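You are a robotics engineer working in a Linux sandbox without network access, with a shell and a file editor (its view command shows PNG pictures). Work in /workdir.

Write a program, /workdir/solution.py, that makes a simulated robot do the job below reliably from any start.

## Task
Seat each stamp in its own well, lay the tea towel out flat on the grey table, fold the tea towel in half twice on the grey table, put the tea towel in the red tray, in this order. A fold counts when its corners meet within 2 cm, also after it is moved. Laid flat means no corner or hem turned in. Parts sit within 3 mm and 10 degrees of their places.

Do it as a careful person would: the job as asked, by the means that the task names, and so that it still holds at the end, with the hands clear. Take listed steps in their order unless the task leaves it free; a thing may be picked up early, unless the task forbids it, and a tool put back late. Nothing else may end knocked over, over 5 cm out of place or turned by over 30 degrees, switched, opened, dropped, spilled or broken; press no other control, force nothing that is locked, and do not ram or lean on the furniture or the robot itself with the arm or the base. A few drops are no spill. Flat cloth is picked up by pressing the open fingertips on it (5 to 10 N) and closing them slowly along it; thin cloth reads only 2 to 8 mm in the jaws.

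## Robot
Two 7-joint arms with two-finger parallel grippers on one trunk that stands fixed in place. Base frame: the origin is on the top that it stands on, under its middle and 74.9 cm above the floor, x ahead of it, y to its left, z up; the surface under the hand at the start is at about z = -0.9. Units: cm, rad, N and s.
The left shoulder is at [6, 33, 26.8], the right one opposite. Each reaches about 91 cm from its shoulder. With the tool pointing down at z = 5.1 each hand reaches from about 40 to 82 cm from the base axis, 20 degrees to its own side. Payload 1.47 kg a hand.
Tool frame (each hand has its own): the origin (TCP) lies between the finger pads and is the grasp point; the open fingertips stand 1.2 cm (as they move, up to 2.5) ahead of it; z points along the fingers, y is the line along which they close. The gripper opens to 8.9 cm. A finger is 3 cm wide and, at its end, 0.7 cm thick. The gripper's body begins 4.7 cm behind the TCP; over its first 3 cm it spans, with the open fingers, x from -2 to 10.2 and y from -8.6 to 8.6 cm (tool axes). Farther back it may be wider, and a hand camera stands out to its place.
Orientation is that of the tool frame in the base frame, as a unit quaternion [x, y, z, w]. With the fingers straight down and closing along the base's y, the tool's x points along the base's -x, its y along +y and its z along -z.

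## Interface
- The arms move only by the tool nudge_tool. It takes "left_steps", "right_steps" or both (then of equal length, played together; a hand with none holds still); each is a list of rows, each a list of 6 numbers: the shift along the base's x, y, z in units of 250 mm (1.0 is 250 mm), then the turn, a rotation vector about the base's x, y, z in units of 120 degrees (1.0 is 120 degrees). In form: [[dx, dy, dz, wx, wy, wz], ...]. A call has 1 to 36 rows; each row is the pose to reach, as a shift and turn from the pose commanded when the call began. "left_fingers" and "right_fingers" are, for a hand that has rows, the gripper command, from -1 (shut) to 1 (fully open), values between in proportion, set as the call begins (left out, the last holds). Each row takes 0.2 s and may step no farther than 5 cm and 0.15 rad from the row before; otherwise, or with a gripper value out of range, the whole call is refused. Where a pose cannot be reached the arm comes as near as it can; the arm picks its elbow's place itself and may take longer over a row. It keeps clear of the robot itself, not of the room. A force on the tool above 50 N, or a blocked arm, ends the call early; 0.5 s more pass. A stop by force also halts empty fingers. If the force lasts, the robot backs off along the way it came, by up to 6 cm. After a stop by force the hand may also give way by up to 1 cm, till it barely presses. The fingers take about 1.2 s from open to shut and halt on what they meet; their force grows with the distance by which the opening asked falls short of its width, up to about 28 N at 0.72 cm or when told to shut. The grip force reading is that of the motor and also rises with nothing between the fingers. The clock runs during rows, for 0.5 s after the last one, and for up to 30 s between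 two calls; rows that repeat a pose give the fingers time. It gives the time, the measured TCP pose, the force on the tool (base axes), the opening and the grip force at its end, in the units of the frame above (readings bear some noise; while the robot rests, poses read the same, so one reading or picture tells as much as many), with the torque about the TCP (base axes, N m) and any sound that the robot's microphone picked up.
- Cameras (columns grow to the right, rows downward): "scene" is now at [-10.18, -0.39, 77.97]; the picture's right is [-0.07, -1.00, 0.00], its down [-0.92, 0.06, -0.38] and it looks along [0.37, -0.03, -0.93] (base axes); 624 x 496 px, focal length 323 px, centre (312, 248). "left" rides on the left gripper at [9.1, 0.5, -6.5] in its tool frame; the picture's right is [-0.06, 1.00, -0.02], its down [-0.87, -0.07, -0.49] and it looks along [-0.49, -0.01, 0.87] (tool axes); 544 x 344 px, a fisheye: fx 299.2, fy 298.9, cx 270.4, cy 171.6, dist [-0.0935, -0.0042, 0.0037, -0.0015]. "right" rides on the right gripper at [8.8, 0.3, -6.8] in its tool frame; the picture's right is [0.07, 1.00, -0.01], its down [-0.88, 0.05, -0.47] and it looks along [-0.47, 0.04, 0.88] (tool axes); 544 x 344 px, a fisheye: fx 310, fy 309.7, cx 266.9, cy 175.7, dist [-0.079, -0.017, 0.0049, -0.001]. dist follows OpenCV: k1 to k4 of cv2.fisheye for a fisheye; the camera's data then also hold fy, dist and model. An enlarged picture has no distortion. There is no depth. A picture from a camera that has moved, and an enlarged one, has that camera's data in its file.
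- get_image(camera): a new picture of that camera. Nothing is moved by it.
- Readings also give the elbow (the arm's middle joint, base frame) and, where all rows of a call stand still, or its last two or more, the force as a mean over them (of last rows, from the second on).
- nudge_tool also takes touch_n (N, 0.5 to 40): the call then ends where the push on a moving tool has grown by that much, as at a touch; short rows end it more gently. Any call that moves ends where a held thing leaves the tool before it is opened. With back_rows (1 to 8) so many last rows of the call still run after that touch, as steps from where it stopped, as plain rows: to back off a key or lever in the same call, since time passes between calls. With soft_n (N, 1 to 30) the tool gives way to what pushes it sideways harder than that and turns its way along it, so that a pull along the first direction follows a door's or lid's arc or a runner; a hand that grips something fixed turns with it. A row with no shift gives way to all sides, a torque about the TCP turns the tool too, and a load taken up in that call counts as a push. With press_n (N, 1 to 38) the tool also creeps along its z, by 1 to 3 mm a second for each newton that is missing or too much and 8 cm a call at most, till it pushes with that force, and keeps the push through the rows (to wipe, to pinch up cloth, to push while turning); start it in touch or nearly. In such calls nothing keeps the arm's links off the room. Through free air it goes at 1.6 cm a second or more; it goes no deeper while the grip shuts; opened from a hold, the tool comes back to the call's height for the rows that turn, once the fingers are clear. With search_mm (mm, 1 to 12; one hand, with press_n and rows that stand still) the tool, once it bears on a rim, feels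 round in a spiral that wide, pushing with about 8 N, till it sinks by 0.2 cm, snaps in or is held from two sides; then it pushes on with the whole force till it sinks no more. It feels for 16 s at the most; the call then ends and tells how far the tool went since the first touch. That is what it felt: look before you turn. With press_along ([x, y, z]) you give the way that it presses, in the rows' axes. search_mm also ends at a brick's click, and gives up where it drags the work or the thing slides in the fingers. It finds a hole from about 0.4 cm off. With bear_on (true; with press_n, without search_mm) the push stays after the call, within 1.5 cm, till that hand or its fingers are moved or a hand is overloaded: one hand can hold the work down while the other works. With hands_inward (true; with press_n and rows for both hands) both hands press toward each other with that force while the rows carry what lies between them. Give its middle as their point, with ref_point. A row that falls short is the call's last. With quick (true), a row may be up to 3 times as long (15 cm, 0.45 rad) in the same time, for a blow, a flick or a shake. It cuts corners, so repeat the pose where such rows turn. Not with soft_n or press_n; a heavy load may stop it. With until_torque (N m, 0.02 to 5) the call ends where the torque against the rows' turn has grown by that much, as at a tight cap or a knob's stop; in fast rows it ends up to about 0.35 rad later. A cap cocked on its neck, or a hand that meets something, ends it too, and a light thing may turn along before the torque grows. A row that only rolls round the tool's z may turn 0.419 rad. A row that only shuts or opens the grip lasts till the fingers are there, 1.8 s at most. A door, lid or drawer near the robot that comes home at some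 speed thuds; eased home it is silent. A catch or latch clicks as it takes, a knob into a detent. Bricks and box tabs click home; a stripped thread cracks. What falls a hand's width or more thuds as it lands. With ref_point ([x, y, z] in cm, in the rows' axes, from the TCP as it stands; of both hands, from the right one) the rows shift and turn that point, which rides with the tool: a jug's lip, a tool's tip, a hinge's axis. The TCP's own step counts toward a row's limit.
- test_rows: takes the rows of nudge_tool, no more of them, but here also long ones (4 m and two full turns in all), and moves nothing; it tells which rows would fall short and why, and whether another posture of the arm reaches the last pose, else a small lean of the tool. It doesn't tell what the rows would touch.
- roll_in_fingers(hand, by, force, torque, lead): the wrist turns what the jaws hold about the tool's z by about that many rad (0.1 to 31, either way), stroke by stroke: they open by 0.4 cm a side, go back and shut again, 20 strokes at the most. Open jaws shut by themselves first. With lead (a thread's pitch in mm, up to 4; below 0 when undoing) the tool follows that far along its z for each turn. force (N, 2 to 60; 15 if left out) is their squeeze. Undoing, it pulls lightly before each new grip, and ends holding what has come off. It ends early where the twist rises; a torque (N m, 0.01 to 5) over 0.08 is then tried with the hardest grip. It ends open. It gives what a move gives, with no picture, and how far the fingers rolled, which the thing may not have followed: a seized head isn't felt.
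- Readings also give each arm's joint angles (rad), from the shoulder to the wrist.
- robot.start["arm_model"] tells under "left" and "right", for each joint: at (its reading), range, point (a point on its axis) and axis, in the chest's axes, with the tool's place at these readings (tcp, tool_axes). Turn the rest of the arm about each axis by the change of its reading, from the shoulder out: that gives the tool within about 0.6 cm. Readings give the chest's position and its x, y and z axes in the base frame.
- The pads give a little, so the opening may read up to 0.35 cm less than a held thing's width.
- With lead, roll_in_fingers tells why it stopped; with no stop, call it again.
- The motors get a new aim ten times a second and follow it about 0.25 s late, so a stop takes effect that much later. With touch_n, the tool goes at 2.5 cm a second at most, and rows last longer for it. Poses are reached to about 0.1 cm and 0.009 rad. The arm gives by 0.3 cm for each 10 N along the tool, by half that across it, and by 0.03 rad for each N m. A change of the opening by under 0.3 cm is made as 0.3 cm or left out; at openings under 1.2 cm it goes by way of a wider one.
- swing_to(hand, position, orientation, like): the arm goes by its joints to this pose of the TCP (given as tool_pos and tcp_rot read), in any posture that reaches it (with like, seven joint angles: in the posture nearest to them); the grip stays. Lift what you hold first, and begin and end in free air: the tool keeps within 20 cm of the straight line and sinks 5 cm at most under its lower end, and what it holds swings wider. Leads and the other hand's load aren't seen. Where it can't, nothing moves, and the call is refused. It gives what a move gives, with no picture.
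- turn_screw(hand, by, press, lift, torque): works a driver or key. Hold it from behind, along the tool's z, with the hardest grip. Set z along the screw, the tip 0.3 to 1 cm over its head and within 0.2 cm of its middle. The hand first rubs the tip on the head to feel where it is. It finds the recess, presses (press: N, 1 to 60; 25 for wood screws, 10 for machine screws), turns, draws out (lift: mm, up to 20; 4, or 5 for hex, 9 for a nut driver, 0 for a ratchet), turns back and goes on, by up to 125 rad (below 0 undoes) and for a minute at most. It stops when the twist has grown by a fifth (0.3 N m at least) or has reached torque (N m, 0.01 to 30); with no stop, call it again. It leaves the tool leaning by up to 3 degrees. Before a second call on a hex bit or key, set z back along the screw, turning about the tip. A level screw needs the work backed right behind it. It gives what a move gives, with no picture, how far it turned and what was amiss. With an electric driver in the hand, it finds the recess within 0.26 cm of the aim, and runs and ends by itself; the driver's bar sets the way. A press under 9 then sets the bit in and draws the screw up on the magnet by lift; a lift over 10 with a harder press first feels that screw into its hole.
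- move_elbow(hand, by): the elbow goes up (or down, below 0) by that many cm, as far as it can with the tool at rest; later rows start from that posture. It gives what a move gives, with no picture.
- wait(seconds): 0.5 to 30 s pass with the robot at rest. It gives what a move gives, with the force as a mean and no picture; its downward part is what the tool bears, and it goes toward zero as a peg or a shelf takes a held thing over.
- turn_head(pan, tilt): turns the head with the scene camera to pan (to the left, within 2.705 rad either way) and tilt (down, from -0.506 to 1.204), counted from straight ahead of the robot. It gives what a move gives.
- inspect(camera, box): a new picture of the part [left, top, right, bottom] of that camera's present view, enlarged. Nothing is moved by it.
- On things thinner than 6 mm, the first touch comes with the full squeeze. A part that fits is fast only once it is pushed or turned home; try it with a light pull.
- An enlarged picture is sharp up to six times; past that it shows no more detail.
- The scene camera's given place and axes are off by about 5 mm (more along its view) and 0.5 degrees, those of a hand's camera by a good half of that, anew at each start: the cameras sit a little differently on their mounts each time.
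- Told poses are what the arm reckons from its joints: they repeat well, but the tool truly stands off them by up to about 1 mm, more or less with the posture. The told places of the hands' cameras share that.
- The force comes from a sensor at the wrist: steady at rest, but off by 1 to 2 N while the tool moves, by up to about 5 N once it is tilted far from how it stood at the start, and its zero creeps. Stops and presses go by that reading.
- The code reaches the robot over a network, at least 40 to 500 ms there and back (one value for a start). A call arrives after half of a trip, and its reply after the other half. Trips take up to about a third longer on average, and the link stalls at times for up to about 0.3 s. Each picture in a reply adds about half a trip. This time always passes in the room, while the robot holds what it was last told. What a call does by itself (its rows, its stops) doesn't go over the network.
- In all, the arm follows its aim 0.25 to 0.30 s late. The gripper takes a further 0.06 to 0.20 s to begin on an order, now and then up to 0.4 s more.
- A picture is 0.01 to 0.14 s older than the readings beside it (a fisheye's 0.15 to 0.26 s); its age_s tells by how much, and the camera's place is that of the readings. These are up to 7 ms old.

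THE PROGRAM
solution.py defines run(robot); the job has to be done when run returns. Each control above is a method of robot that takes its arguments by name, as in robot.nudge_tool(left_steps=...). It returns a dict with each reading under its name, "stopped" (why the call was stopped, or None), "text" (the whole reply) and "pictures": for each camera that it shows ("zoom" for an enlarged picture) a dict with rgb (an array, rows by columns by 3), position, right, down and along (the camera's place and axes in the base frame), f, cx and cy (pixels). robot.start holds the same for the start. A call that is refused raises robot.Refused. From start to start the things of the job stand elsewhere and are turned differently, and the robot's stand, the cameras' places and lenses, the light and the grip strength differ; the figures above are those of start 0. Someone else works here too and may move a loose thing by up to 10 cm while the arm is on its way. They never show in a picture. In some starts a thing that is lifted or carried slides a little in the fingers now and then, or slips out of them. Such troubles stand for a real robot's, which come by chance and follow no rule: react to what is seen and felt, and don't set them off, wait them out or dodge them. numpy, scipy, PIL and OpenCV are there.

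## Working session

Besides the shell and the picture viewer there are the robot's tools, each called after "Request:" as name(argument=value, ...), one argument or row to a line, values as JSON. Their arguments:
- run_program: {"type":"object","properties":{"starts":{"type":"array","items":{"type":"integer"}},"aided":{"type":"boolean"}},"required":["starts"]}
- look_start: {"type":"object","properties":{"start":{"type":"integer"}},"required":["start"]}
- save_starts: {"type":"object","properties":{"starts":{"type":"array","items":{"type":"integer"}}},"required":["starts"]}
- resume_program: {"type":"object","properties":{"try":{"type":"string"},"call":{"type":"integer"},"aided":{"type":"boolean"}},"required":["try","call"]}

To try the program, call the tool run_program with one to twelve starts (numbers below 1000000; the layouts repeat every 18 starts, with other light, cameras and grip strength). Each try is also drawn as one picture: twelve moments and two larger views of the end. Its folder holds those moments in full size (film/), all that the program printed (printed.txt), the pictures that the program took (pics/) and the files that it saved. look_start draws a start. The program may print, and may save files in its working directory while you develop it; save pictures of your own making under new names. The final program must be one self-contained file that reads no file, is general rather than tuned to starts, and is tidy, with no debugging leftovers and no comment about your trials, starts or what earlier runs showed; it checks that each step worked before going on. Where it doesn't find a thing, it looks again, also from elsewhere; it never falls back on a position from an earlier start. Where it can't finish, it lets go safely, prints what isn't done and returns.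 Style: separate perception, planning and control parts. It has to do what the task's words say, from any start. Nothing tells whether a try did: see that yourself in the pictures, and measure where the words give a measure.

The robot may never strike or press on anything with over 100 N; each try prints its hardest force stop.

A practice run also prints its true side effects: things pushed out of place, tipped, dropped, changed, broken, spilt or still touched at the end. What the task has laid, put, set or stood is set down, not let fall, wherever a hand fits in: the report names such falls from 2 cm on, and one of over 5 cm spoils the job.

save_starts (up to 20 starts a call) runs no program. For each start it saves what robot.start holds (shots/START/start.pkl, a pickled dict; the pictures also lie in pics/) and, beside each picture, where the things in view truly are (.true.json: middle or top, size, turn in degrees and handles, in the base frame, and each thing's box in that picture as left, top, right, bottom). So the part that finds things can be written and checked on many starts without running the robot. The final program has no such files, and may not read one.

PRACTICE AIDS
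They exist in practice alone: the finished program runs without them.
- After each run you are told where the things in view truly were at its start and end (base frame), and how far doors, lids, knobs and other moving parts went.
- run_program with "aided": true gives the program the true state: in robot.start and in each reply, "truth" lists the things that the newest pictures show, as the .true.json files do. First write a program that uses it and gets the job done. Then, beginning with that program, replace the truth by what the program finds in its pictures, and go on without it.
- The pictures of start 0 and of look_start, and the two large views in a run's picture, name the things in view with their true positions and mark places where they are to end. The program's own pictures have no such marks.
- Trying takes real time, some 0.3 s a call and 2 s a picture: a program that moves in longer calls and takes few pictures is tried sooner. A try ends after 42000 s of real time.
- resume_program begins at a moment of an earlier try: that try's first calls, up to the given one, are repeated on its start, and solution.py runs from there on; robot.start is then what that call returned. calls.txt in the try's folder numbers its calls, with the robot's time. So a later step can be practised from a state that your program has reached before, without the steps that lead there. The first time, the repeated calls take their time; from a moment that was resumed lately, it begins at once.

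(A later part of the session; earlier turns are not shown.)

```bash
cd /workdir && cat src/g_plan.py src/z_run.py
```

```text
def loose_end(outline, toward, likely=()):
    """Of the likely corners, or else of the whole outline, the end that lies farthest in that direction."""
    tip = max([corner.tip for corner in likely] or outline, key=lambda point: point @ toward)
    inward = unit(outline[norm(outline - tip) < 6].mean(0) - tip)
    return Corner(tip, turned(inward, 0.7), turned(inward, -0.7), 0.0)


def first_corner(outline, corners, tried):
    """A free corner away from the place that was tried last, or else the nearest end of the heap."""
    return max((corner for corner in corners if corner.true), default=loose_end(outline, (-1, 0)),
               key=lambda corner: min(corner.score, 0.88) + 0.003 * norm(corner.tip - tried))


def opposites(corners, hand, held):
    """The free corners that may lie diagonally across from the one in the hand."""
    return [corner for corner in corners if corner.true and corner.hand == hand
            and norm(corner.tip - held[:2]) > 25 and unit(corner.tip - held[:2]) @ corner.outward > 0.6]


def partner(corners, hand, held):
    """The free corner that shares its long hem with the one in the hand, or None."""
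    fitting = [corner for corner in corners if corner.true and corner.hand != hand
               and 20 < norm(held[:2] - corner.tip) < TOWEL_LENGTH and unit(held[:2] - corner.tip) @ corner.long > 0.6]
    return max(fitting, key=lambda corner: corner.score, default=None)


def corner_grip(corner):
    """Where to pinch and with what yaw: at a true corner the fingers close along the long hem."""
    if not corner.true:
        return corner.tip - 3.3 * corner.outward, heading(-corner.outward)
    inward = turned(corner.long, SIDE[corner.hand] * np.pi / 2)
    return corner.tip + 3.1 * corner.long + 1.7 * inward, heading(inward)


def hem_strokes(sheet):
    """For each hem that is not straight yet: the corners for the left and the right hand, and how far to pull."""
    hems = ((1, 0), (1, 2), (3, 2), (0, 3))
    return [(*hems[i], 0.5 + sheet.lacking[i] / 2) for i in np.argsort(sheet.lacking) if sheet.lacking[i] > 1.0]


def squaring_strokes(sheet):
    """The pull along the shorter diagonal, if the towel lies askew."""
    diagonal = (1, 3) if sheet.skew > 0 else (0, 2)
    return [(*diagonal, 0.4 + 0.32 * abs(sheet.skew))] if abs(sheet.skew) > 0.9 else []


def lies_flat(sheet):
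    """Its edges are straight and in proportion, and the cloth fills all four corners."""
    scale = sheet.size[1] / TOWEL_LENGTH
    misfit = np.abs(sheet.sides - scale * np.tile((TOWEL_WIDTH, TOWEL_LENGTH), 2)).max()
    return 0.93 < scale < 1.1 and misfit < 1.8 and sheet.gaps.max() < 1.3 and sheet.dent < 1.5


class Scoop(namedtuple("Scoop", "lean lip splay")):
    """How the fingers take a hem at the table's edge.

    The hand leans outward, so that its far finger reaches under the hem, and lip cm of cloth come to
    stand between the pads. Hands that are close together stand back to back and splay apart.
    """

    @property
    def opening(self):
        return (self.lip + 2.5) / np.cos(self.lean)

    def axes(self, hand, ahead, lean):
        """The fingers close along the heading ahead; leant, the far one reaches lower."""
        inward = ahead - SIDE[hand] * np.pi / 2
        return leaning(-lean * direction(ahead)) @ tool_axes(inward + np.pi * (self.splay > 0), self.splay * direction(inward))

    def pose(self, hand, tips, ahead, lean=0.0, opening=0.0):
        axes = self.axes(hand, ahead, lean)
        return exact_pose(hand, tips - tip_ahead(opening) * axes[:, 2], axes)

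    def within_reach(self, tips, ahead):
        """The same scoop, leaning no more than the arms' length allows at those points."""
        for lean in np.linspace(self.lean, 0.3, 25):
            if all(arm_stretch(hand, tips[hand], self.axes(hand, ahead, lean)[:, 2]) < LONGEST_STRETCH for hand in tips):
                break
        return self._replace(lean=lean)

    def astride(self, hand, hem, ahead):
        """The pose with the near fingertip on the cloth behind that point of the hem."""
        half = self.opening / 2
        to_middle = at((half * np.cos(self.lean) - self.lip) * direction(ahead), -half * np.sin(self.lean))
        return self.pose(hand, hem + to_middle, ahead, self.lean, self.opening)

    def folding_arc(self, hand, start, goal, ahead):
        """The way of the held hem over the fold; lower than a half circle, so that it never tugs."""
        poses = []
        for angle in np.linspace(0, np.pi, 13)[1:]:
            tips = start + (goal - start) * (1 - np.cos(angle)) / 2 + 0.36 * norm(goal - start) * np.sin(angle) * UP
            poses.append(self.pose(hand, tips, ahead, self.lean * max(0.0, 1 - angle)))
        return poses

    def way(self, hand, origin, ahead, stops):
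        """Poses for stops that each tell how far ahead of origin, how far above it, and the lean."""
        return [self.pose(hand, origin + at(forward * direction(ahead), up), ahead, lean) for forward, up, lean in stops]


class Stage(namedtuple("Stage", "size slack height presses scoop")):
    """How the towel lies at the table's edge when flat, folded once or folded twice.

    size is its depth and breadth, slack by how much a poor fold may enlarge them, and height that of
    its top layer. presses tell where the hands slide it, in fractions of the half extents.
    """

    def facing(self, sheet, ahead=0.6):
        """The sheet with the edge that is to be taken as its far one, or None if it is out of shape."""
        def fits(one):
            excess = one.sides - np.tile(self.size, 2)
            return (excess > -2.5).all() and (excess < np.tile(self.slack, 2)).all() and one.gaps.max() < 2.6

        return max(filter(fits, map(sheet.rolled, range(4))), key=lambda one: np.cos(one.yaw - ahead), default=None)


FLAT = Stage((TOWEL_WIDTH, TOWEL_LENGTH), (3, 3), 0.3, {"left": (0.85, 0.76), "right": (0.85, -0.76)}, Scoop(0.45, 2.2, 0.0))
HALVED = Stage((TOWEL_LENGTH, TOWEL_WIDTH / 2), (2.6, 1.5), 0.6, {"left": (0.78, 0), "right": (-0.78, 0)}, Scoop(0.48, 2.4, 0.12))
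QUARTERED = Stage((TOWEL_LENGTH / 2, TOWEL_WIDTH / 2), (1.9, 2.4), 1.1, {"left": (0.1, 0)}, Scoop(0.52, 3.7, 0.12))

PEELING = ((-1, 5, 0.35), (-4, 11, 0.3), (-9, 16, 0.25), (-14, 20, 0.2), (-16, 25, 0.2))
LAYING = ((-18, 25, 0.3), (-18, 21, 0.3), (-16, 18, 0.3), (-10, 14, 0.3), (-5, 9, 0.3), (-1.5, 4, 0.25), (0, 1.6, 0.25))



# ======================================================================================
# The job as a whole
# ======================================================================================

STEPS = ("seat the stamps", "lay the towel out flat", "fold it once", "fold it again", "put it in the tray")


class Job:
    def __init__(self, robot):
        self.bench = Bench(robot)
        self.stamps, self.tray = Stamps(self.bench), Tray(self.bench)
        self.done = 0         # how many of the steps stand done

    def work(self):
        self.bench.get_to_know()
        self.stamps.run()
        spreading, folding = Spreading(self.bench, self.tray), Folding(self.bench, self.tray)
        for attempt in range(8):
            self.done = 1
            try:
                sheet = spreading.run(attempt)
                for step in (folding.first_fold, folding.second_fold, folding.put_in_tray):
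                    self.done += 1
                    sheet = step(sheet)
                self.done += 1
                return
            except Setback as setback:
                print(f"Starting over with the towel: {setback}.")
            folding.let_go()
            with suppress(Setback):
                folding.take_from_tray()
        self.done = 1
        raise Setback("the towel could not be folded and put away")

    def check_stamps(self):
        if self.done:
            self.stamps.run()


def run(robot):
    job = Job(robot)
    for part in (job.work, job.tray.put_back, job.check_stamps, job.bench.park):
        try:
            part()
        except Setback as setback:
            print(f"Gave up: {setback}.")
    print("Not done: " + ", ".join(STEPS[job.done:]) + "." if STEPS[job.done:] else "All steps are done.")
```

```bash
cd /workdir && cat src/d_towel.py src/h_job.py
```

```text
# ======================================================================================
# Perception: the towel
# ======================================================================================

TOWEL_LENGTH, TOWEL_WIDTH = 43.0, 31.0


def towel_mask(plan, allowed):
    """The cream cloth with its coloured print, told from the grey by tint and brightness."""
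    allowed = allowed & plan.seen
    cream = plan.opened(allowed & (plan.yellow > 0.04) & (plan.yellow < 0.25) & (np.abs(plan.red) < 0.1), 0.4)
    if not cream.any():
        return cream
    tint = np.hypot(np.where(plan.yellow > 0, plan.yellow, 0.4 * plan.yellow), 0.6 * plan.red)
    bright = np.log(plan.rgb.mean(-1) + 4)
    white = washed_out(plan, allowed & (tint < 0.045), bright, np.percentile(bright[cream], 85))
    bare = plan.closed(allowed & (tint < 0.025) & ~white, plan.cell) & ~plan.grown(cream, 2.5)

    def spread(image):
        small = cv2.resize(image.astype(np.float32), None, fx=plan.cell, fy=plan.cell, interpolation=cv2.INTER_AREA)
        return cv2.GaussianBlur(small, (0, 0), 5)

    usual = bright[bare].mean() if bare.any() else bright.max()
    ground = cv2.resize((spread(bright * bare) + 1e-4 * usual) / (spread(bare) + 1e-4), bright.shape[::-1])
    score = tint / 0.045 + np.clip((bright - ground - 0.04) / 0.12, -0.3, 0.75) + 0.5 * white
    mask = plan.closed(plan.opened(allowed & (score > 1), plan.cell), 0.25)
    return ndi.binary_fill_holes(largest(mask, cream))


def washed_out(plan, pale, bright, brightest_cream):
    """The even patches where strong light has bleached the cloth's tint; the largest patch is the table."""
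    even = pale & (ndi.gaussian_gradient_magnitude(bright, 0.15 / plan.cell) < 0.1 * plan.cell)
    labels = ndi.label(even)[0].ravel()
    dim = np.bincount(labels, bright.ravel() < max(brightest_cream, np.log(215))) / np.bincount(labels)
    return plan.grown(even & ~largest(even) & (dim < 0.1)[labels].reshape(even.shape), 0.3) | (plan.light > 250)


class Corner(namedtuple("Corner", "tip short long score")):
    """A point of the towel's outline, the ways along its two hems, and how true a corner it is."""

    @property
    def true(self):
        return self.score > 0.75

    @property
    def outward(self):
        return -unit(self.short + self.long)

    @property
    def hand(self):
        """The hand on whose side it lies once its long hem is the one nearest to the robot."""
        return "left" if cross(self.short, self.long) < 0 else "right"


def stripe_score(plan, tip, short, long):
    """Likeness (up to 1) to the two red stripes that run beside a short hem."""
    depth, along = np.arange(0.4, 4.9, 0.1), np.arange(0.4, 2.5, 0.3)[:, None]
    red = np.clip(plan.sample(plan.red, tip + short * along[..., None] + long * depth[:, None]), 0, 0.6)
    red, best = red - red.mean(), 0.0
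    for first in np.arange(1.35, 3.0, 0.1):
        for scale in (0.85, 1.0):
            for slope in (-0.2, -0.1, 0.0, 0.1, 0.2):
                x = (depth - first - slope * (along - 0.8)) / scale
                model = np.exp(-(x / 0.27) ** 2) + np.exp(-((x - 1.17) / 0.27) ** 2)
                best = max(best, (model * red).mean() / model.std() / (red.std() + 0.01))
    return best


def find_corners(plan, outline):
    ahead, behind = np.roll(outline, -30, 0) - outline, np.roll(outline, 30, 0) - outline
    angle = np.arctan2(cross(ahead, behind), (ahead * behind).sum(1)) % (2 * np.pi)
    angle = ndi.uniform_filter1d(angle, 11, mode="wrap")
    corners = []
    for i in np.flatnonzero((angle == ndi.minimum_filter1d(angle, 41, mode="wrap")) & (angle < 2.35)):
        tip, hems = outline[i], []
        for way in (1, -1):
            points = outline[(i + way * np.arange(11, 42)) % len(outline)]
            middle = points.mean(0)
            along = np.linalg.svd(points - middle)[2][0]
            hems.append((middle, along * np.sign(along @ (middle - tip))))
        sharp = meeting(*hems, tip)
        tip = sharp if norm(sharp - tip) < 2 else tip
        either = [Corner(tip, a, b, stripe_score(plan, tip, a, b)) for (_, a), (_, b) in (hems, hems[::-1])]
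        corners.append(max(either, key=lambda c: c.score))
    return corners


def seen_again(corner, plan, outline):
    """The corner as a closer picture shows it, or None if the towel is no longer there."""
    near = [seen for seen in find_corners(plan, outline)
            if norm(seen.tip - corner.tip) < 3.5 and seen.outward @ corner.outward > 0.6]
    if near:
        seen = max(near, key=lambda seen: seen.score - 0.1 * norm(seen.tip - corner.tip))
        hems = (seen.short, seen.long) if seen.hand == corner.hand else (seen.long, seen.short)
        return Corner(seen.tip, *hems, corner.score)
    nearest = outline[norm(outline - corner.tip).argmin()]
    return corner._replace(tip=nearest) if norm(nearest - corner.tip) < 2.5 else None


class Sheet(namedtuple("Sheet", "corners gaps dent")):
    """The towel lying flat or folded.

    corners are where its straightened edges meet: far left, near left, near right, far right.
    gaps tell how far the cloth stays short of each, dent how far an edge stays behind its line.
    """

    def point(self, ahead, left):
        """The point at those fractions (-1 to 1) of the way from the middle to the edges."""
        weights = [(1 + ahead * a) * (1 + left * b) / 4 for a, b in ((1, 1), (-1, 1), (-1, -1), (1, -1))]
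        return weights @ self.corners

    @property
    def sides(self):
        """The lengths of the left, near, right and far edge."""
        return norm(self.corners - np.roll(self.corners, -1, 0))

    @property
    def yaw(self):
        """The heading at right angles to the far edge."""
        return heading(self.corners[0] - self.corners[3]) - np.pi / 2

    def rolled(self, quarters):
        """The same sheet, with another edge counted as the far one."""
        return Sheet(np.roll(self.corners, quarters, 0), np.roll(self.gaps, quarters), self.dent)

    def inside(self, corner, by=2.2):
        """The point so far inside both edges at that corner."""
        here = self.corners[corner]
        return here + (by + 0.5 * self.gaps[corner]) * unit(self.corners[[corner - 1, corner - 3]] - here).sum(0)

    @property
    def lacking(self):
        """By how much each edge is shorter than that of the flat towel."""
        return np.tile((TOWEL_WIDTH, TOWEL_LENGTH), 2) - self.sides

    @property
    def size(self):
        return self.sides.reshape(2, 2).mean(0)

    @property
    def skew(self):
        """By how much the diagonal from the far left corner is the longer one."""
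        return norm(self.corners[0] - self.corners[2]) - norm(self.corners[1] - self.corners[3])


def fit_sheet(outline):
    corners = Box.around(outline).corners()
    for _ in range(2):
        marks = [norm(outline - corner).argmin() for corner in corners]
        lines, dent = [], 0.0
        for first, last in zip(marks, np.roll(marks, -1)):
            points = outline[(first + np.int32(np.linspace(0.1, 0.9, 100) * ((last - first) % len(outline)))) % len(outline)]
            along, middle = cv2.fitLine(points.astype(np.float32), cv2.DIST_HUBER, 0.3, 0.01, 0.001).reshape(2, 2)
            lines.append((middle, along))
            dent = max(dent, cross(along * np.sign(along @ (points[-1] - points[0])), points - middle).max())
        corners = np.array([meeting(lines[i - 1], lines[i], corners[i]) for i in range(4)])
    return Sheet(corners, norm(outline - corners[:, None]).min(1), dent)


def corner_near(outline, expected, normals):
    """The corner between the edges that face those two ways, or None if there is none near expected."""
    places = (outline - expected) @ normals.T
    corner = max(places[norm(places) < 4.5], key=np.sum, default=np.zeros(2)).copy()
    for axis in (0, 1, 0, 1):
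        edge = (np.abs(places[:, 1 - axis] - corner[1 - axis] + 1.5) < 0.8) & (np.abs(places[:, axis] - corner[axis]) < 2.2)
        if edge.sum() < 4:
            return None
        corner[axis] = np.percentile(places[edge, axis], 60)
    return expected + corner @ normals if norm(corner) < 4 else None


def meeting(one, other, otherwise):
    """Where two lines, each a point and a direction, cross if they do so clearly."""
    (p, u), (q, v) = one, other
    return p + u * cross(q - p, v) / cross(u, v) if abs(cross(u, v)) > 0.3 else otherwise


# ======================================================================================
# The job: getting to know the workplace
# ======================================================================================

TOUCH_GIVE = 0.1      # how far the arm gives at a light touch


class Bench:
    """The robot at its table, and what it has found out about both."""

    def __init__(self, robot):
        self.arms = Arms(robot)
        self.cameras = Cameras(self.arms)
        self.table = None     # its outline
        self.board = None     # the outline of the board under the stamp holder
        self.z = 0.0          # the table's height

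    def over(self, p, height):
        return at(p, self.z + height)

    def park(self, hands=HANDS, aside=30):
        self.arms.move({hand: Pose(self.over((46, aside * SIDE[hand]), 24), 0.6 * SIDE[hand]) for hand in hands})

    def overview(self, camera="scene"):
        return self.cameras.plan(camera, self.over((38, 0), 0), np.array([34, 70]), 0.25)

    def get_to_know(self):
        self.park()
        plan = self.overview()
        bare = bare_table(plan)
        if plan.area(bare) < 1000:
            raise Setback("the table is not in sight")
        self.table = find_table(plan)
        self.arms.wall = self.table.edge(-1)
        holder = find_holder(plan, (self.table.depth(plan.xy) > 9) & (plan.xy[..., 1] < 10))
        if holder:
            self.board = board_under(holder)
            bare &= self.board.depth(plan.xy) < 0
        spot = free_spot(plan, bare & (plan.xy[..., 0] > 18) & (norm(plan.xy - SHOULDER["right"]) > 22), (28, -14))
        for hand in HANDS:
            own = self.overview(hand)
            where = plan.grown(bare, -3) & own.seen & (own.light > 0.7 * np.median(own.light[bare & own.seen]))
            self.cameras.greys[hand] = tuple(np.median(chroma(own.rgb[where]), 1))
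        self._feel_table("right", spot)

    def _feel_table(self, hand, spot):
        arms = self.arms
        arms.move({hand: [Pose(self.over(spot, height), azimuth(hand, spot)) for height in (14, TIP + 1.5)]}, opening=0)
        if not arms.shift([hand], -4 * UP, step=0.2, touch_n=3):
            raise Setback("the table was not felt")
        self.z = (arms.position(hand) + TIP * arms.axes(hand)[:, 2])[2] + TOUCH_GIVE
        arms.go(hand, self.over(spot, 14), opening=FULL_OPENING)


# ======================================================================================
# The job: the stamps
# ======================================================================================

class Stamps:
    """Seats each stamp in its well, with the right hand."""

    HAND = "right"

    def __init__(self, bench):
        self.bench, self.arms, self.cameras = bench, bench.arms, bench.cameras
        self.holder = None    # its top face
        self.seated = {}      # the faces of the stamps that were seen to sit in their wells

    def run(self):
        if self.holder is None:
            self._measure_holder()
        tries = dict.fromkeys(SHAPES, 0)
        while True:
            stamps, spare = self._survey()
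            wells = self._inspect_holder(stamps)
            stamps.update(self.seated)
            waiting = [shape for shape in stamps if shape not in self.seated and tries[shape] < 6]
            if not waiting:
                break
            shape = min(waiting, key=lambda one: (tries[one], *awkwardness(one, stamps, wells, self.holder)))
            aside = wells.get(shape, stamps[shape])._replace(centre=at(spare, self.holder.centre[2]), lean=np.zeros(2))
            with suppress(Setback):
                hold = self._pick(shape, stamps[shape], wells.get(shape, aside))
                if shape not in wells or not self._seat(hold, wells[shape], knobs_around(shape, stamps), tries[shape]):
                    self._carry(hold, aside, knobs_around(shape, stamps))
            tries[shape] += 1
            self._let_go()
        if len(self.seated) < len(SHAPES):
            raise Setback("not seated: " + ", ".join(shape.name for shape in SHAPES if shape not in self.seated))

    def _view(self, target, distance, slant, reach, cell, yaw=0.0, lean=(0.0, 0.0), opening=FULL_OPENING):
        self.arms.move({self.HAND: viewpoint(self.HAND, target, distance, slant, yaw, lean)}, opening=opening)
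        return self.cameras.plan(self.HAND, target, reach, cell)

    def _wide_views(self):
        """Plans of the board and then of the table around it, with the cells that lie on the table."""
        targets = [(38, -35), (30, -35), (48, -15), (48, -52), (28, -12), (25, -52), (42, 8)]
        for target in ([self.bench.board.point(0.2, 0)] if self.bench.board else []) + targets:
            plan = self._view(self.bench.over(target, 2), 36, 0.36, np.array([19, 23]), 0.1)
            yield plan, self.bench.table.depth(plan.xy) > -1

    def _measure_holder(self):
        """See the wells from all sides; that tells where they are and how the camera sits."""
        for plan, on_table in self._wide_views():
            box = find_holder(plan, on_table)
            if not box:
                continue
            sightings = []
            for distance, yaw, lean in ((25, -1.7, (0, 0)), (22, 0, (0, 0.45)), (19, 0, (0, 0)), (32, 0, (-0.4, 0)),
                                        (22, 0, (0, -0.45)), (25, 1.7, (0, 0))):
                close = self._view(self.bench.over(box.centre, 2), distance, 0.35, 10.5, 0.04, yaw, lean)
                sightings.append((close.view, find_wells(close)))
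            if sum(len(wells) > 1 for _, wells in sightings) < 4:
                continue
            error, places, misfit = calibrate(sightings)
            if misfit < 2:
                self.cameras.errors[self.HAND] = error
                self.holder = holder_face(places, sightings, error)
                self.bench.board = board_under(box)
                return
        raise Setback("the stamp holder was not found")

    def _survey(self):
        """Where the holder and the stamps are now, and a spare place to put one down."""
        stamps, spare = {}, None
        for plan, on_table in self._wide_views():
            if spare is None:
                box = find_holder(plan, on_table)
                if box:
                    self.holder = self.holder._replace(centre=at(box.centre, self.holder.centre[2]), yaw=box.yaw)
                    self.bench.board = board_under(box)
                grey = on_table & plan.seen & (np.abs(plan.yellow + 0.04) < 0.08) & (np.abs(plan.red) < 0.08)
                spare = free_spot(plan, plan.closed(grey, 0.3), self.bench.board.point(0.3, 0), 4.5)
            stamps = {**find_stamps(plan, on_table, self.holder.scale), **stamps}
            if all(shape in stamps or shape in self.seated for shape in SHAPES):
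                break
        return stamps, spare

    def _inspect_holder(self, stamps):
        """Look at the holder until each well is seen empty or with its stamp seated. Gives the empty ones."""
        holder, wells, sightings = self.holder, {}, {shape: [] for shape in SHAPES}
        height = (BASE_HEIGHT - WELL_DEPTH) * holder.scale
        for yaw, lean in ((0, (0, 0)), (0, (0, 0.45)), (0, (0, -0.45)), (1.5, (0, 0))):
            plan = self._view(holder.centre, 22 + 2 * yaw, 0.3, 11, 0.04, yaw, lean)
            wells = {**find_wells(plan, holder), **wells}
            self.seated = {shape: face for shape, face in self.seated.items() if shape not in wells}
            for shape in stamps.keys() - wells.keys() - self.seated.keys():
                place = at(stamps[shape].centre, holder.centre[2] + height)
                sightings[shape] += filter(None, [sight_stamp(Plan(plan.view, place, 3.5, 0.03, plan.grey, False), shape)])
                face = locate_stamp(shape, sightings[shape], holder.scale)
                if face and sits_in_well(face, holder):
                    self.seated[shape] = face
            if len(wells) + len(self.seated) == len(SHAPES):
                break
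        return wells

    def _pick(self, shape, stamp, goal):
        """Look at the stamp from above and from the side, and take it by its knob."""
        arms, hand, scale = self.arms, self.HAND, self.holder.scale
        hold, stamp = plan_hold(hand, shape, stamp._replace(lean=np.zeros(2)), goal)
        above = sight_stamp(self._view(stamp.centre, 16, 0.2, 3.5, 0.02, hold.pose(stamp).yaw, opening=3.4), shape)
        if above is None:
            raise Setback("the stamp has gone")
        seen = fit_face(shape, [above], match_face(shape, above, scale, PLAY, 0.5), PLAY, height=0.5, lean=0.1)
        hold, seen = plan_hold(hand, shape, seen._replace(lean=np.zeros(2)), goal)
        arms.move({hand: hold.pose(seen, 3.6)})
        stamp = locate_stamp(shape, [above, sight_stamp(self.cameras.plan(hand, seen.centre, 3.2, 0.02), shape)], scale)
        if stamp is None:
            raise Setback("the stamp has moved")
        hold, stamp = plan_hold(hand, shape, stamp, goal)
        arms.move({hand: hold.pose(stamp, 2.9)}, step=2, opening=2.9)
        if arms.move({hand: hold.pose(stamp)}, step=0.5, touch_n=5):
            if (self._held_face(hold).centre - stamp.centre) @ stamp.up > 0.8:
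                raise Setback("the fingers met something")
        arms.stay([hand], 0)
        self._check_hold()
        return hold

    def _check_hold(self):
        if not 0.9 < self.arms.opening(self.HAND) < 2.2:
            raise Setback("the stamp is not in the fingers")

    def _held_face(self, hold):
        return hold.face(self.arms.position(self.HAND), self.arms.axes(self.HAND), self.holder.scale)

    def _carry(self, hold, goal, knobs):
        """Take the stamp to just over the goal, as low as the other stamps allow."""
        start, rise = self._held_face(hold), BASE_HEIGHT * goal.scale + 1.3
        turn = low_detour(start.centre[:2], goal.centre[:2], knobs)
        z = max(goal.centre[2] + rise + (KNOB_HEIGHT * goal.scale if turn is None else 0), start.centre[2] + 1.2)
        way = [start._replace(centre=at(start.centre, z), lean=goal.lean), goal._replace(centre=at(goal.centre, z))]
        if turn is not None:
            way.insert(1, goal._replace(centre=at(turn, z)))
        self.arms.move({self.HAND: [hold.pose(start, 1.0)] + [hold.pose(face) for face in way] + [hold.pose(goal, rise)]},
                       step=1.8)
        self._check_hold()

    def _seat(self, hold, well, knobs, earlier_tries):
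        """Lower the stamp into its well, feeling for it if it lands on the rim. Tells whether it went in."""
        def depth():
            return BASE_HEIGHT * well.scale - (self._held_face(hold).centre - well.centre) @ well.up

        self._carry(hold, well, knobs)
        self.arms.move({self.HAND: hold.pose(well, -0.3)}, step=0.25, touch_n=3)
        touched = depth()
        if touched < 0.52 + 0.1 * earlier_tries:
            self.arms.stay([self.HAND], rows=2, press_n=6, search_mm=4, press_along=[0, 0, -1])
        return depth() > min(0.52, touched + 0.35)

    def _let_go(self):
        """Set down what is still held, open and rise."""
        arms, hand = self.arms, self.HAND
        if hand in arms.gripping and arms.opening(hand) > 0.5 and arms.force(hand)[2] < 1.5:
            with suppress(Setback):
                arms.shift([hand], -7 * UP, step=0.3, touch_n=3)
        arms.stay([hand], 2.8)
        arms.shift([hand], 4 * UP, step=2)
```

```bash
cd /workdir && cat src/a_base.py; cat dev/e22.py dev/full.py dev/b.sh dev/sl.sh
```

```text
"""Seat the stamps, then lay out, fold twice and put away the tea towel.

Units are cm, rad and N in the robot's base frame. The file has four parts: geometry and
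control, perception, planning, and the steps of the job.
"""
from collections import namedtuple
from contextlib import suppress
from copy import copy

import cv2
import numpy as np
from scipy import ndimage as ndi
from scipy.optimize import least_squares, linear_sum_assignment
from scipy.spatial.transform import Rotation

HANDS = ("left", "right")
SIDE = {"left": 1, "right": -1}
OTHER = {"left": "right", "right": "left"}
SHOULDER = {"left": np.array([6.0, 33.0]), "right": np.array([6.0, -33.0])}
FULL_OPENING = 8.9
TIP = 2.55            # the nearly shut fingertips stand this far ahead of the TCP
ELBOW_RADIUS = 5.5
ELBOW_LIMIT = 3.13    # folded farther, the arm swings its elbow out by itself
LONGEST_STRETCH = 64.2
UP = np.array([0.0, 0.0, 1.0])
# Balls that cover a hand with its camera: x, y, z in the tool frame, and the radius.
HAND_BALLS = np.array([[9, 0, -7, 3.5], [0, 3.5, -8, 4.5], [0, -3.5, -8, 4.5], [0, 0, -16, 5.5], [0, 0, -25, 5.5]])


class Setback(Exception):
    """A step did not work out; the caller looks again and retries or gives up."""


# ======================================================================================
# Geometry
# ======================================================================================

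def wrap(angle, period=2 * np.pi):
    return (angle + period / 2) % period - period / 2


def norm(v):
    return np.linalg.norm(v, axis=-1)


def unit(v):
    v = np.asarray(v, float)
    return v / np.maximum(norm(v), 1e-9)[..., None]


def cross(a, b):
    return a[..., 0] * b[..., 1] - a[..., 1] * b[..., 0]


def heading(v):
    return np.arctan2(v[1], v[0])


def direction(angle):
    return np.stack([np.cos(angle), np.sin(angle)], -1)


def turned(v, angle):
    c, s = np.cos(angle), np.sin(angle)
    return np.asarray(v, float) @ np.array([[c, s], [-s, c]])


def at(p, z):
    """The point or points p at the height z."""
    p = np.asarray(p, float)[..., :2]
    return np.concatenate([p, np.full(p.shape[:-1] + (1,), z)], -1)


def leaning(lean):
    """The rotation that swings a downward axis toward the level vector lean, by its length."""
    return Rotation.from_rotvec([lean[1], -lean[0], 0.0]).as_matrix()


def tool_axes(yaw, lean=(0.0, 0.0)):
    """Fingers down, the camera's side toward yaw, and then leant."""
    c, s = np.cos(yaw), np.sin(yaw)
    return leaning(lean) @ np.array([[c, s, 0.0], [s, -c, 0.0], [0.0, 0.0, -1.0]])


def yaw_and_lean(axes):
    z = axes[:, 2]
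    lean = unit(z[:2]) * np.arctan2(norm(z[:2]), -z[2])
    return heading(leaning(-lean) @ axes[:, 0]), lean


def tip_ahead(opening):
    """How far the fingertips stand ahead of the TCP."""
    return np.interp(opening, (3, 4, 6, FULL_OPENING), (TIP, 2.48, 2.15, 1.29))


def azimuth(hand, p):
    return heading(np.asarray(p[:2]) - SHOULDER[hand])


def reach_lean(hand, p):
    """The lean that keeps the arm off its own base when near, and off its full length when far."""
    out = p[..., :2] - SHOULDER[hand]
    nearest = np.interp(p[..., 2], (5, 17), (24, 30))
    farthest = 7.6 + np.sqrt(62.5 ** 2 - np.minimum(p[..., 2] - 2, 58) ** 2)
    return unit(out) * (norm(out) - np.clip(norm(out), nearest, farthest))[..., None] / 24


def arm_stretch(hand, tips, along):
    """How far the wrist is from the shoulder while the fingers point along that axis."""
    back = at(SHOULDER[hand], 26.8) - tips + (24.7 + TIP) * along
    return np.hypot(back @ along, norm(np.cross(back, along)) - 7.6)


class Line(namedtuple("Line", "point normal")):
    """A line on the table, with the side that counts as positive."""

    def distance(self, points):
        return (np.asarray(points)[..., :2] - self.point) @ self.normal

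    def foot(self, point, distance=0.0):
        """The nearest point that lies at that distance from the line."""
        return point + (distance - self.distance(point)) * self.normal

    def x_at(self, y):
        return self.point[0] - (y - self.point[1]) * self.normal[1] / self.normal[0]


# ======================================================================================
# Control
# ======================================================================================

Pose = namedtuple("Pose", "position yaw lean", defaults=(None, (0.0, 0.0)))


def exact_pose(hand, position, axes):
    """The pose that gives the tool just these axes, whatever lean its reach would add."""
    yaw, lean = yaw_and_lean(axes)
    return Pose(position, yaw, lean - reach_lean(hand, position))


class Linkage:
    """One arm's joints, to foresee where its elbow goes."""

    def __init__(self, model, chest):
        self.model = {key: np.array(model[key], float) for key in ("at", "point", "axis", "tcp", "tool_axes")}
        self.chest = np.array(chest, float)

    def _pose(self, joints):
        """The tool's position and axes, the Jacobian (m and rad) and the elbow."""
        model, turn, origin, points, axes = self.model, np.eye(3), self.chest, [], []
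        turns = Rotation.from_rotvec(model["axis"] * (joints - model["at"])[:, None]).as_matrix()
        for point, axis, own in zip(model["point"], model["axis"], turns):
            points.append(origin + turn @ point)
            axes.append(turn @ axis)
            origin, turn = origin + turn @ (point - own @ point), turn @ own
        tcp = origin + turn @ model["tcp"]
        jacobian = np.c_[np.cross(axes, tcp - np.array(points)) / 100, axes].T
        return tcp, turn @ model["tool_axes"].T, jacobian, points[3]

    def follow(self, joints, rows, free=1.0):
        """The joints and the elbow at each row, as the free joints make the least moves."""
        postures, elbows = [], []
        for position, axes in rows:
            for share in (0.5, 1.0, 1.0):
                tcp, now, jacobian, elbow = self._pose(joints)
                jacobian = jacobian * free
                error = np.r_[(position - tcp) / 100, Rotation.from_matrix(axes @ now.T).as_rotvec()]
                move = jacobian.T @ np.linalg.solve(jacobian @ jacobian.T + 1e-4 * np.eye(6), error)
                joints = joints + share * move / max(1.0, norm(move) / 0.6)
            postures.append(joints)
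            elbows.append(elbow)
        return np.array(postures), np.array(elbows)

    def swivelled(self, joints, row, twist):
        """The posture for the same pose of the tool in which the third joint reads twist."""
        q = joints
        guess = np.array([q[0] + q[2] - twist, q[1] * np.cos(q[2]), twist, q[3], 0.0, q[5], q[6] + q[4] * np.cos(q[5])])
        return self.follow(guess, [row] * 3, np.arange(7) != 2)[0][-1]


class Arms:
    """Moves the hands through lists of poses and keeps the newest readings."""

    def __init__(self, robot):
        self.robot = robot
        self.readings = robot.start
        self.linkages = {hand: Linkage(robot.start["arm_model"][hand], robot.start["chest position"])
                         for hand in HANDS}
        self.wall = None      # the line behind the robot that the elbows keep clear of
        self.gripping = set()

    def call(self, name, **arguments):
        try:
            reply = getattr(self.robot, name)(**arguments)
        except self.robot.Refused as refusal:
            raise Setback(str(refusal)) from refusal
        if "left_tool_pos" in reply:
            self.readings = reply
        return reply

    def position(self, hand):
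        return np.array(self.readings[hand + "_tool_pos"], float)

    def axes(self, hand):
        return Rotation.from_quat(self.readings[hand + "_tcp_rot"]).as_matrix()

    def yaw(self, hand):
        return yaw_and_lean(self.axes(hand))[0]

    def joints(self, hand):
        return np.array(self.readings[hand + "_joint angles"], float)

    def opening(self, hand):
        return self.readings[hand + "_grip_width"]

    def squeeze(self, hand):
        return self.readings[hand + "_grasp_force"]

    def force(self, hand):
        return np.array(self.readings[hand + "_wrist_force"], float)

    def span(self):
        return norm(self.position("left") - self.position("right"))

    def _state(self, hand):
        """Position, lean and yaw in one vector; the yaw counts the turns of the wrist."""
        p = self.position(hand)
        yaw, lean = yaw_and_lean(self.axes(hand))
        wound = azimuth(hand, p) + SIDE[hand] * self.joints(hand)[6]
        return np.r_[p, lean - reach_lean(hand, p), wound + wrap(yaw - wound)]

    def _rows(self, routes, step):
        """Cut routes into short rows; the hands pass their poses at the same time."""
        rows = {hand: [self._state(hand)] for hand in routes}
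        for poses in zip(*routes.values()):
            legs, effort, shares = {}, np.full(40, 1e-6), np.linspace(0, 1, 41)
            for hand, pose in zip(routes, poses):
                last, ahead = rows[hand][-1], azimuth(hand, pose.position)
                yaw = last[5] if pose.yaw is None else ahead + wrap(pose.yaw - ahead)
                legs[hand] = np.r_[pose.position, pose.lean, yaw] - last
                fine = last + np.outer(shares, legs[hand])
                fine[:, 3:5] += reach_lean(hand, fine)
                steps = np.diff(fine, axis=0)
                effort = np.max([effort, norm(steps[:, :3]) / step, norm(steps[:, 3:]) / 0.13], 0)
            effort = np.r_[0, np.cumsum(effort)]
            shares = np.interp(np.linspace(0, effort[-1], 2 + int(effort[-1]))[1:], effort, shares)
            for hand, leg in legs.items():
                rows[hand] += list(rows[hand][-1] + np.outer(shares, leg))
        return {hand: [(r[:3], tool_axes(r[5], r[3:5] + reach_lean(hand, r))) for r in rows[hand]] for hand in rows}

    def _mind_elbow(self, hand, rows):
        """Change the arm's posture first if it has drifted or would bring the elbow near the wall."""
        linkage, joints = self.linkages[hand], self.joints(hand)
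        enough = min(ELBOW_RADIUS + 3, self.wall.distance(self.readings[hand + "_elbow"]) - 0.7)

        def room(start):
            postures, elbows = linkage.follow(start, rows[1:])
            if postures[:, 3].max() > max(ELBOW_LIMIT, joints[3] + 0.01):
                return 0.0
            return min(self.wall.distance(elbows).min(), ELBOW_RADIUS + 3)

        present = room(joints)
        drifted = abs(joints[2]) > 0.7 and hand not in self.gripping and self.position(hand)[2] > 10
        if present >= enough and not drifted:
            return
        postures = [linkage.swivelled(joints, rows[0], twist) for twist in (0.0, -0.5, 0.5)]
        rooms = [room(posture) for posture in postures]
        if max(rooms + [present]) < min(enough, ELBOW_RADIUS + 1.5):
            raise Setback(f"the {hand} elbow has no room")
        if max(rooms) >= present + (0.0 if drifted else 0.5):
            self.call("swing_to", hand=hand, position=self.position(hand).tolist(),
                      orientation=list(self.readings[hand + "_tcp_rot"]), like=postures[np.argmax(rooms)].tolist())

    def _mind_hands(self, rows):
        """Refuse rows that bring the two hands together."""
        left, right = (np.array([p + HAND_BALLS[:, :3] @ axes.T
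                                 for p, axes in rows.get(hand, [(self.position(hand), self.axes(hand))])])
                       for hand in HANDS)
        gaps = (norm(left[:, :, None] - right[:, None]) - HAND_BALLS[:, 3:] - HAND_BALLS[:, 3]).min((1, 2))
        if gaps.min() < min(1.5, gaps[0] - 0.2):
            raise Setback("the hands would meet")

    def move(self, routes, step=4.5, opening=None, **options):
        """Take each hand through its pose or poses. Tells whether a touch ended the move."""
        routes = {hand: [r] if isinstance(r, Pose) else r for hand, r in routes.items()}
        rows = self._rows(routes, step)
        self._mind_hands(rows)
        for hand in rows if self.wall else ():
            self._mind_elbow(hand, rows[hand])
        while any(len(r) > 1 for r in rows.values()):
            steps = {hand: np.array([np.r_[(p - r[0][0]) / 25,
                                           Rotation.from_matrix(m @ r[0][1].T).as_rotvec() / np.radians(120)]
                                     for p, m in r[1:37]]) for hand, r in rows.items()}
            count = min(np.argmax(np.r_[norm(s[:, 3:]) > 0.98, True]) for s in steps.values())
            stopped = self._nudge({hand: s[:count] for hand, s in steps.items()}, opening, options)
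            if not stopped:
                rows = {hand: r[count:] for hand, r in rows.items()}
            elif "left the tool" in stopped and not self.gripping & set(routes):
                return self.move(routes, step, opening, **options)
            elif "touch_n" in options and "left the tool" not in stopped and "blocked" not in stopped:
                return True
            else:
                raise Setback(stopped)
        return False

    def go(self, hand, position, yaw=None, lean=(0.0, 0.0), **options):
        return self.move({hand: Pose(position, yaw, lean)}, **options)

    def shifted(self, hand, offset):
        """The hand's present pose, moved by an offset."""
        state = self._state(hand)
        return Pose(state[:3] + offset, None, state[3:5])

    def shift(self, hands, offset, **options):
        return self.move({hand: self.shifted(hand, offset) for hand in hands}, **options)

    def stay(self, hands, opening=None, rows=1, **options):
        """Keep the hands where they are, while the fingers move or the tools press."""
        self._nudge({hand: np.zeros((rows, 6)) for hand in hands}, opening, options)

    def _nudge(self, steps, opening, options):
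        arguments = {hand + "_steps": s.tolist() for hand, s in steps.items()}
        if opening is not None:
            command = float(np.clip(2 * opening / FULL_OPENING - 1, -1, 1))
            arguments.update({hand + "_fingers": command for hand in steps})
            self.gripping = self.gripping | set(steps) if opening == 0 else self.gripping - set(steps)
        return self.call("nudge_tool", **arguments, **options)["stopped"]


# towel only: calibrate but leave the stamps
def _only(self):
    if self.holder is None: self._measure_holder()
Stamps.run = _only
_sr = Spreading.run
def _sr2(self, k):
    if k >= ROUNDS or _S.get("flat"): raise RuntimeError("enough")
    r = _sr(self, k); _S["flat"] = True
    return r
Spreading.run = _sr2
Folding.take_from_tray = lambda s: None
ROUNDS = 4
# ---- logs for whole runs
def _sb(self, *a):
    Exception.__init__(self, *a); log("SETBACK", *a, [f.name for f in traceback.extract_stack()[-5:-1] if f.name != "g"])
Setback.__init__ = _sb
def wrap_log(cls, name, after=None, before=None):
    f = getattr(cls, name)
    def g(self, *a, **k):
        _S["tag"] = name
        if before: before(self, *a)
        r = f(self, *a, **k)
        if after: after(self, r, *a)
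        return r
    setattr(cls, name, g)
def aided(): return bool(_S["truth"])
def spread(s, tag):
    if not aided(): return log(tag)
    s.arms.call("get_image", camera="scene"); t = thing("tea towel"); C = np.array(t["own_corners"])
    log(tag, "d03 d12 d01 d32", [float(norm(C[i] - C[j]).round(1)) for i, j in ((0, 3), (1, 2), (0, 1), (3, 2))], "all", norm(C - C[:, None]).max().round(1), t["lies_open"], "C", C.tolist(), "yaw", round(s.bench.table.yaw, 3), "z", round(s.bench.z, 2))
def jaws(s, hands, tag, reach=8, ahead=2.0):
    _S["tag"] = tag
    if aided():
        for h in hands: s.cameras.look(h, s.arms.position(h) + ahead * s.arms.axes(h)[:, 2], reach)
def hands_log(s, hands): return [(h[0], (s.arms.position(h) + TIP * s.arms.axes(h)[:, 2]).round(2).tolist(), s.arms.opening(h), s.arms.squeeze(h)) for h in hands]
wrap_log(Bench, "get_to_know", lambda s, r: log("TABLE", round(s.z, 2), s.table))
wrap_log(Stamps, "_pick", lambda s, r, shape, *a: log("PICK", shape.name, s._held_face(r).centre, s.arms.opening("right")))
wrap_log(Stamps, "_seat", lambda s, r, hold, well, *a: log("SEAT", r, s._held_face(hold).centre - well.centre))
def save_state(b):
    with open("state.pkl", "wb") as f: pickle.dump((tuple(b.table), tuple(b.board), b.z, b.cameras.errors, b.cameras.greys), f)
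wrap_log(Stamps, "run", lambda s, r: log("STAMPS DONE"))
wrap_log(Stamps, "_measure_holder", lambda s, r: save_state(s.bench))
wrap_log(Towel, "look", lambda s, r, *a: log("LOOK", round(cv2.contourArea(r[0].astype(np.float32))), [(c.tip.round(1).tolist(), round(float(c.score), 2), c.hand[0]) for c in r[1] if c.score > 0.5]))
wrap_log(Towel, "measure", lambda s, r: log("SHEET", r.corners.astype(float).round(1).tolist(), "sides", r.sides, "skew", round(r.skew, 2), "gaps", r.gaps, "dent", round(r.dent, 2)))
wrap_log(Towel, "pinch", lambda s, r, hands: log("PINCH", r, hands_log(s, hands)))
wrap_log(Spreading, "_stretch", lambda s, r, *a: log("SPAN", round(r, 1)))
wrap_log(Spreading, "_iron", lambda s, r, sheet, c: log("BRUSH", c))
wrap_log(Spreading, "run", lambda s, r, *a: spread(s, "FLAT"))
wrap_log(Tray, "find", lambda s, r: log("TRAY", r.centre, r.size, round(np.degrees(r.yaw), 1), s.load and (s.load.centre - r.centre, s.load.size)))
wrap_log(Tray, "put_back", lambda s, r: spread(s, "HOME"))
wrap_log(Folding, "_scoop", lambda s, r, *a: (log("SCOOP", hands_log(s, HANDS)), spread(s, "scooped"), _S.get("pics") and jaws(s, HANDS, "scooped")), lambda s, sc: log("LEAN", round(sc.lean, 2)))
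def seen_log(s, r, stage, expected, end):
    yaw = s.bench.table.yaw
    if len(r) < 2: log("HOVER failed", end, list(r))
    C = np.array(thing("tea towel")["own_corners"])[:, :2] if aided() else np.zeros((0, 2))
    log("SEEN", end, [(turned(r[h] - expected[h], -yaw).round(1).tolist(), [turned(c - r[h], -yaw).round(1).tolist() for c in C if norm(c - r[h]) < 5]) for h in r])
wrap_log(Folding, "_corners_seen", seen_log)
wrap_log(Folding, "_release", lambda s, r, *a: (spread(s, "released"), jaws(s, HANDS, "released", 8, 7)), lambda s, *a: (log("FEET", hands_log(s, HANDS)), spread(s, "placed"), jaws(s, HANDS, "placed")))
if hasattr(Folding, "_lay_lip"): wrap_log(Folding, "_lay_lip", lambda s, r, *a: spread(s, "laid"))
wrap_log(Folding, "first_fold", lambda s, r, *a: spread(s, "FOLD1"))
wrap_log(Folding, "second_fold", lambda s, r, *a: spread(s, "FOLD2"))
wrap_log(Folding, "_load", None, lambda s: spread(s, "LOADED"))
_run0 = run
def run(robot):
    try: _run0(robot); log("END")
    except Exception as e: log("END", repr(e), traceback.format_exc()[-700:])
cd /workdir; cat src/*.py dev/dbg.py "$@" > solution.py && python3 dev/names.py solution.py; date
# sl.sh RUN starts...: short logs
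r=$1; shift
for s in "$@"; do echo "== $s"; grep -h "${PAT:-SPAN\|SETBACK\|SHEET\|END\|FLAT\|FOLD\|LOADED\|HOME\|DONE\|HOVER\|BRUSH}" runs/$(printf %03d $r)_start$s/log.txt | sed 's/SHEET \[\[.*\]\] sides/S/; s/ C \[\[.*//; s/ d03 d12 d01 d32//; s/ t=[0-9]*//; s/; the commanded pose is now the measured one//; s/\(\.[0-9]\)[0-9]*/\1/g; s/  */ /g' | cut -c1-150; done
```

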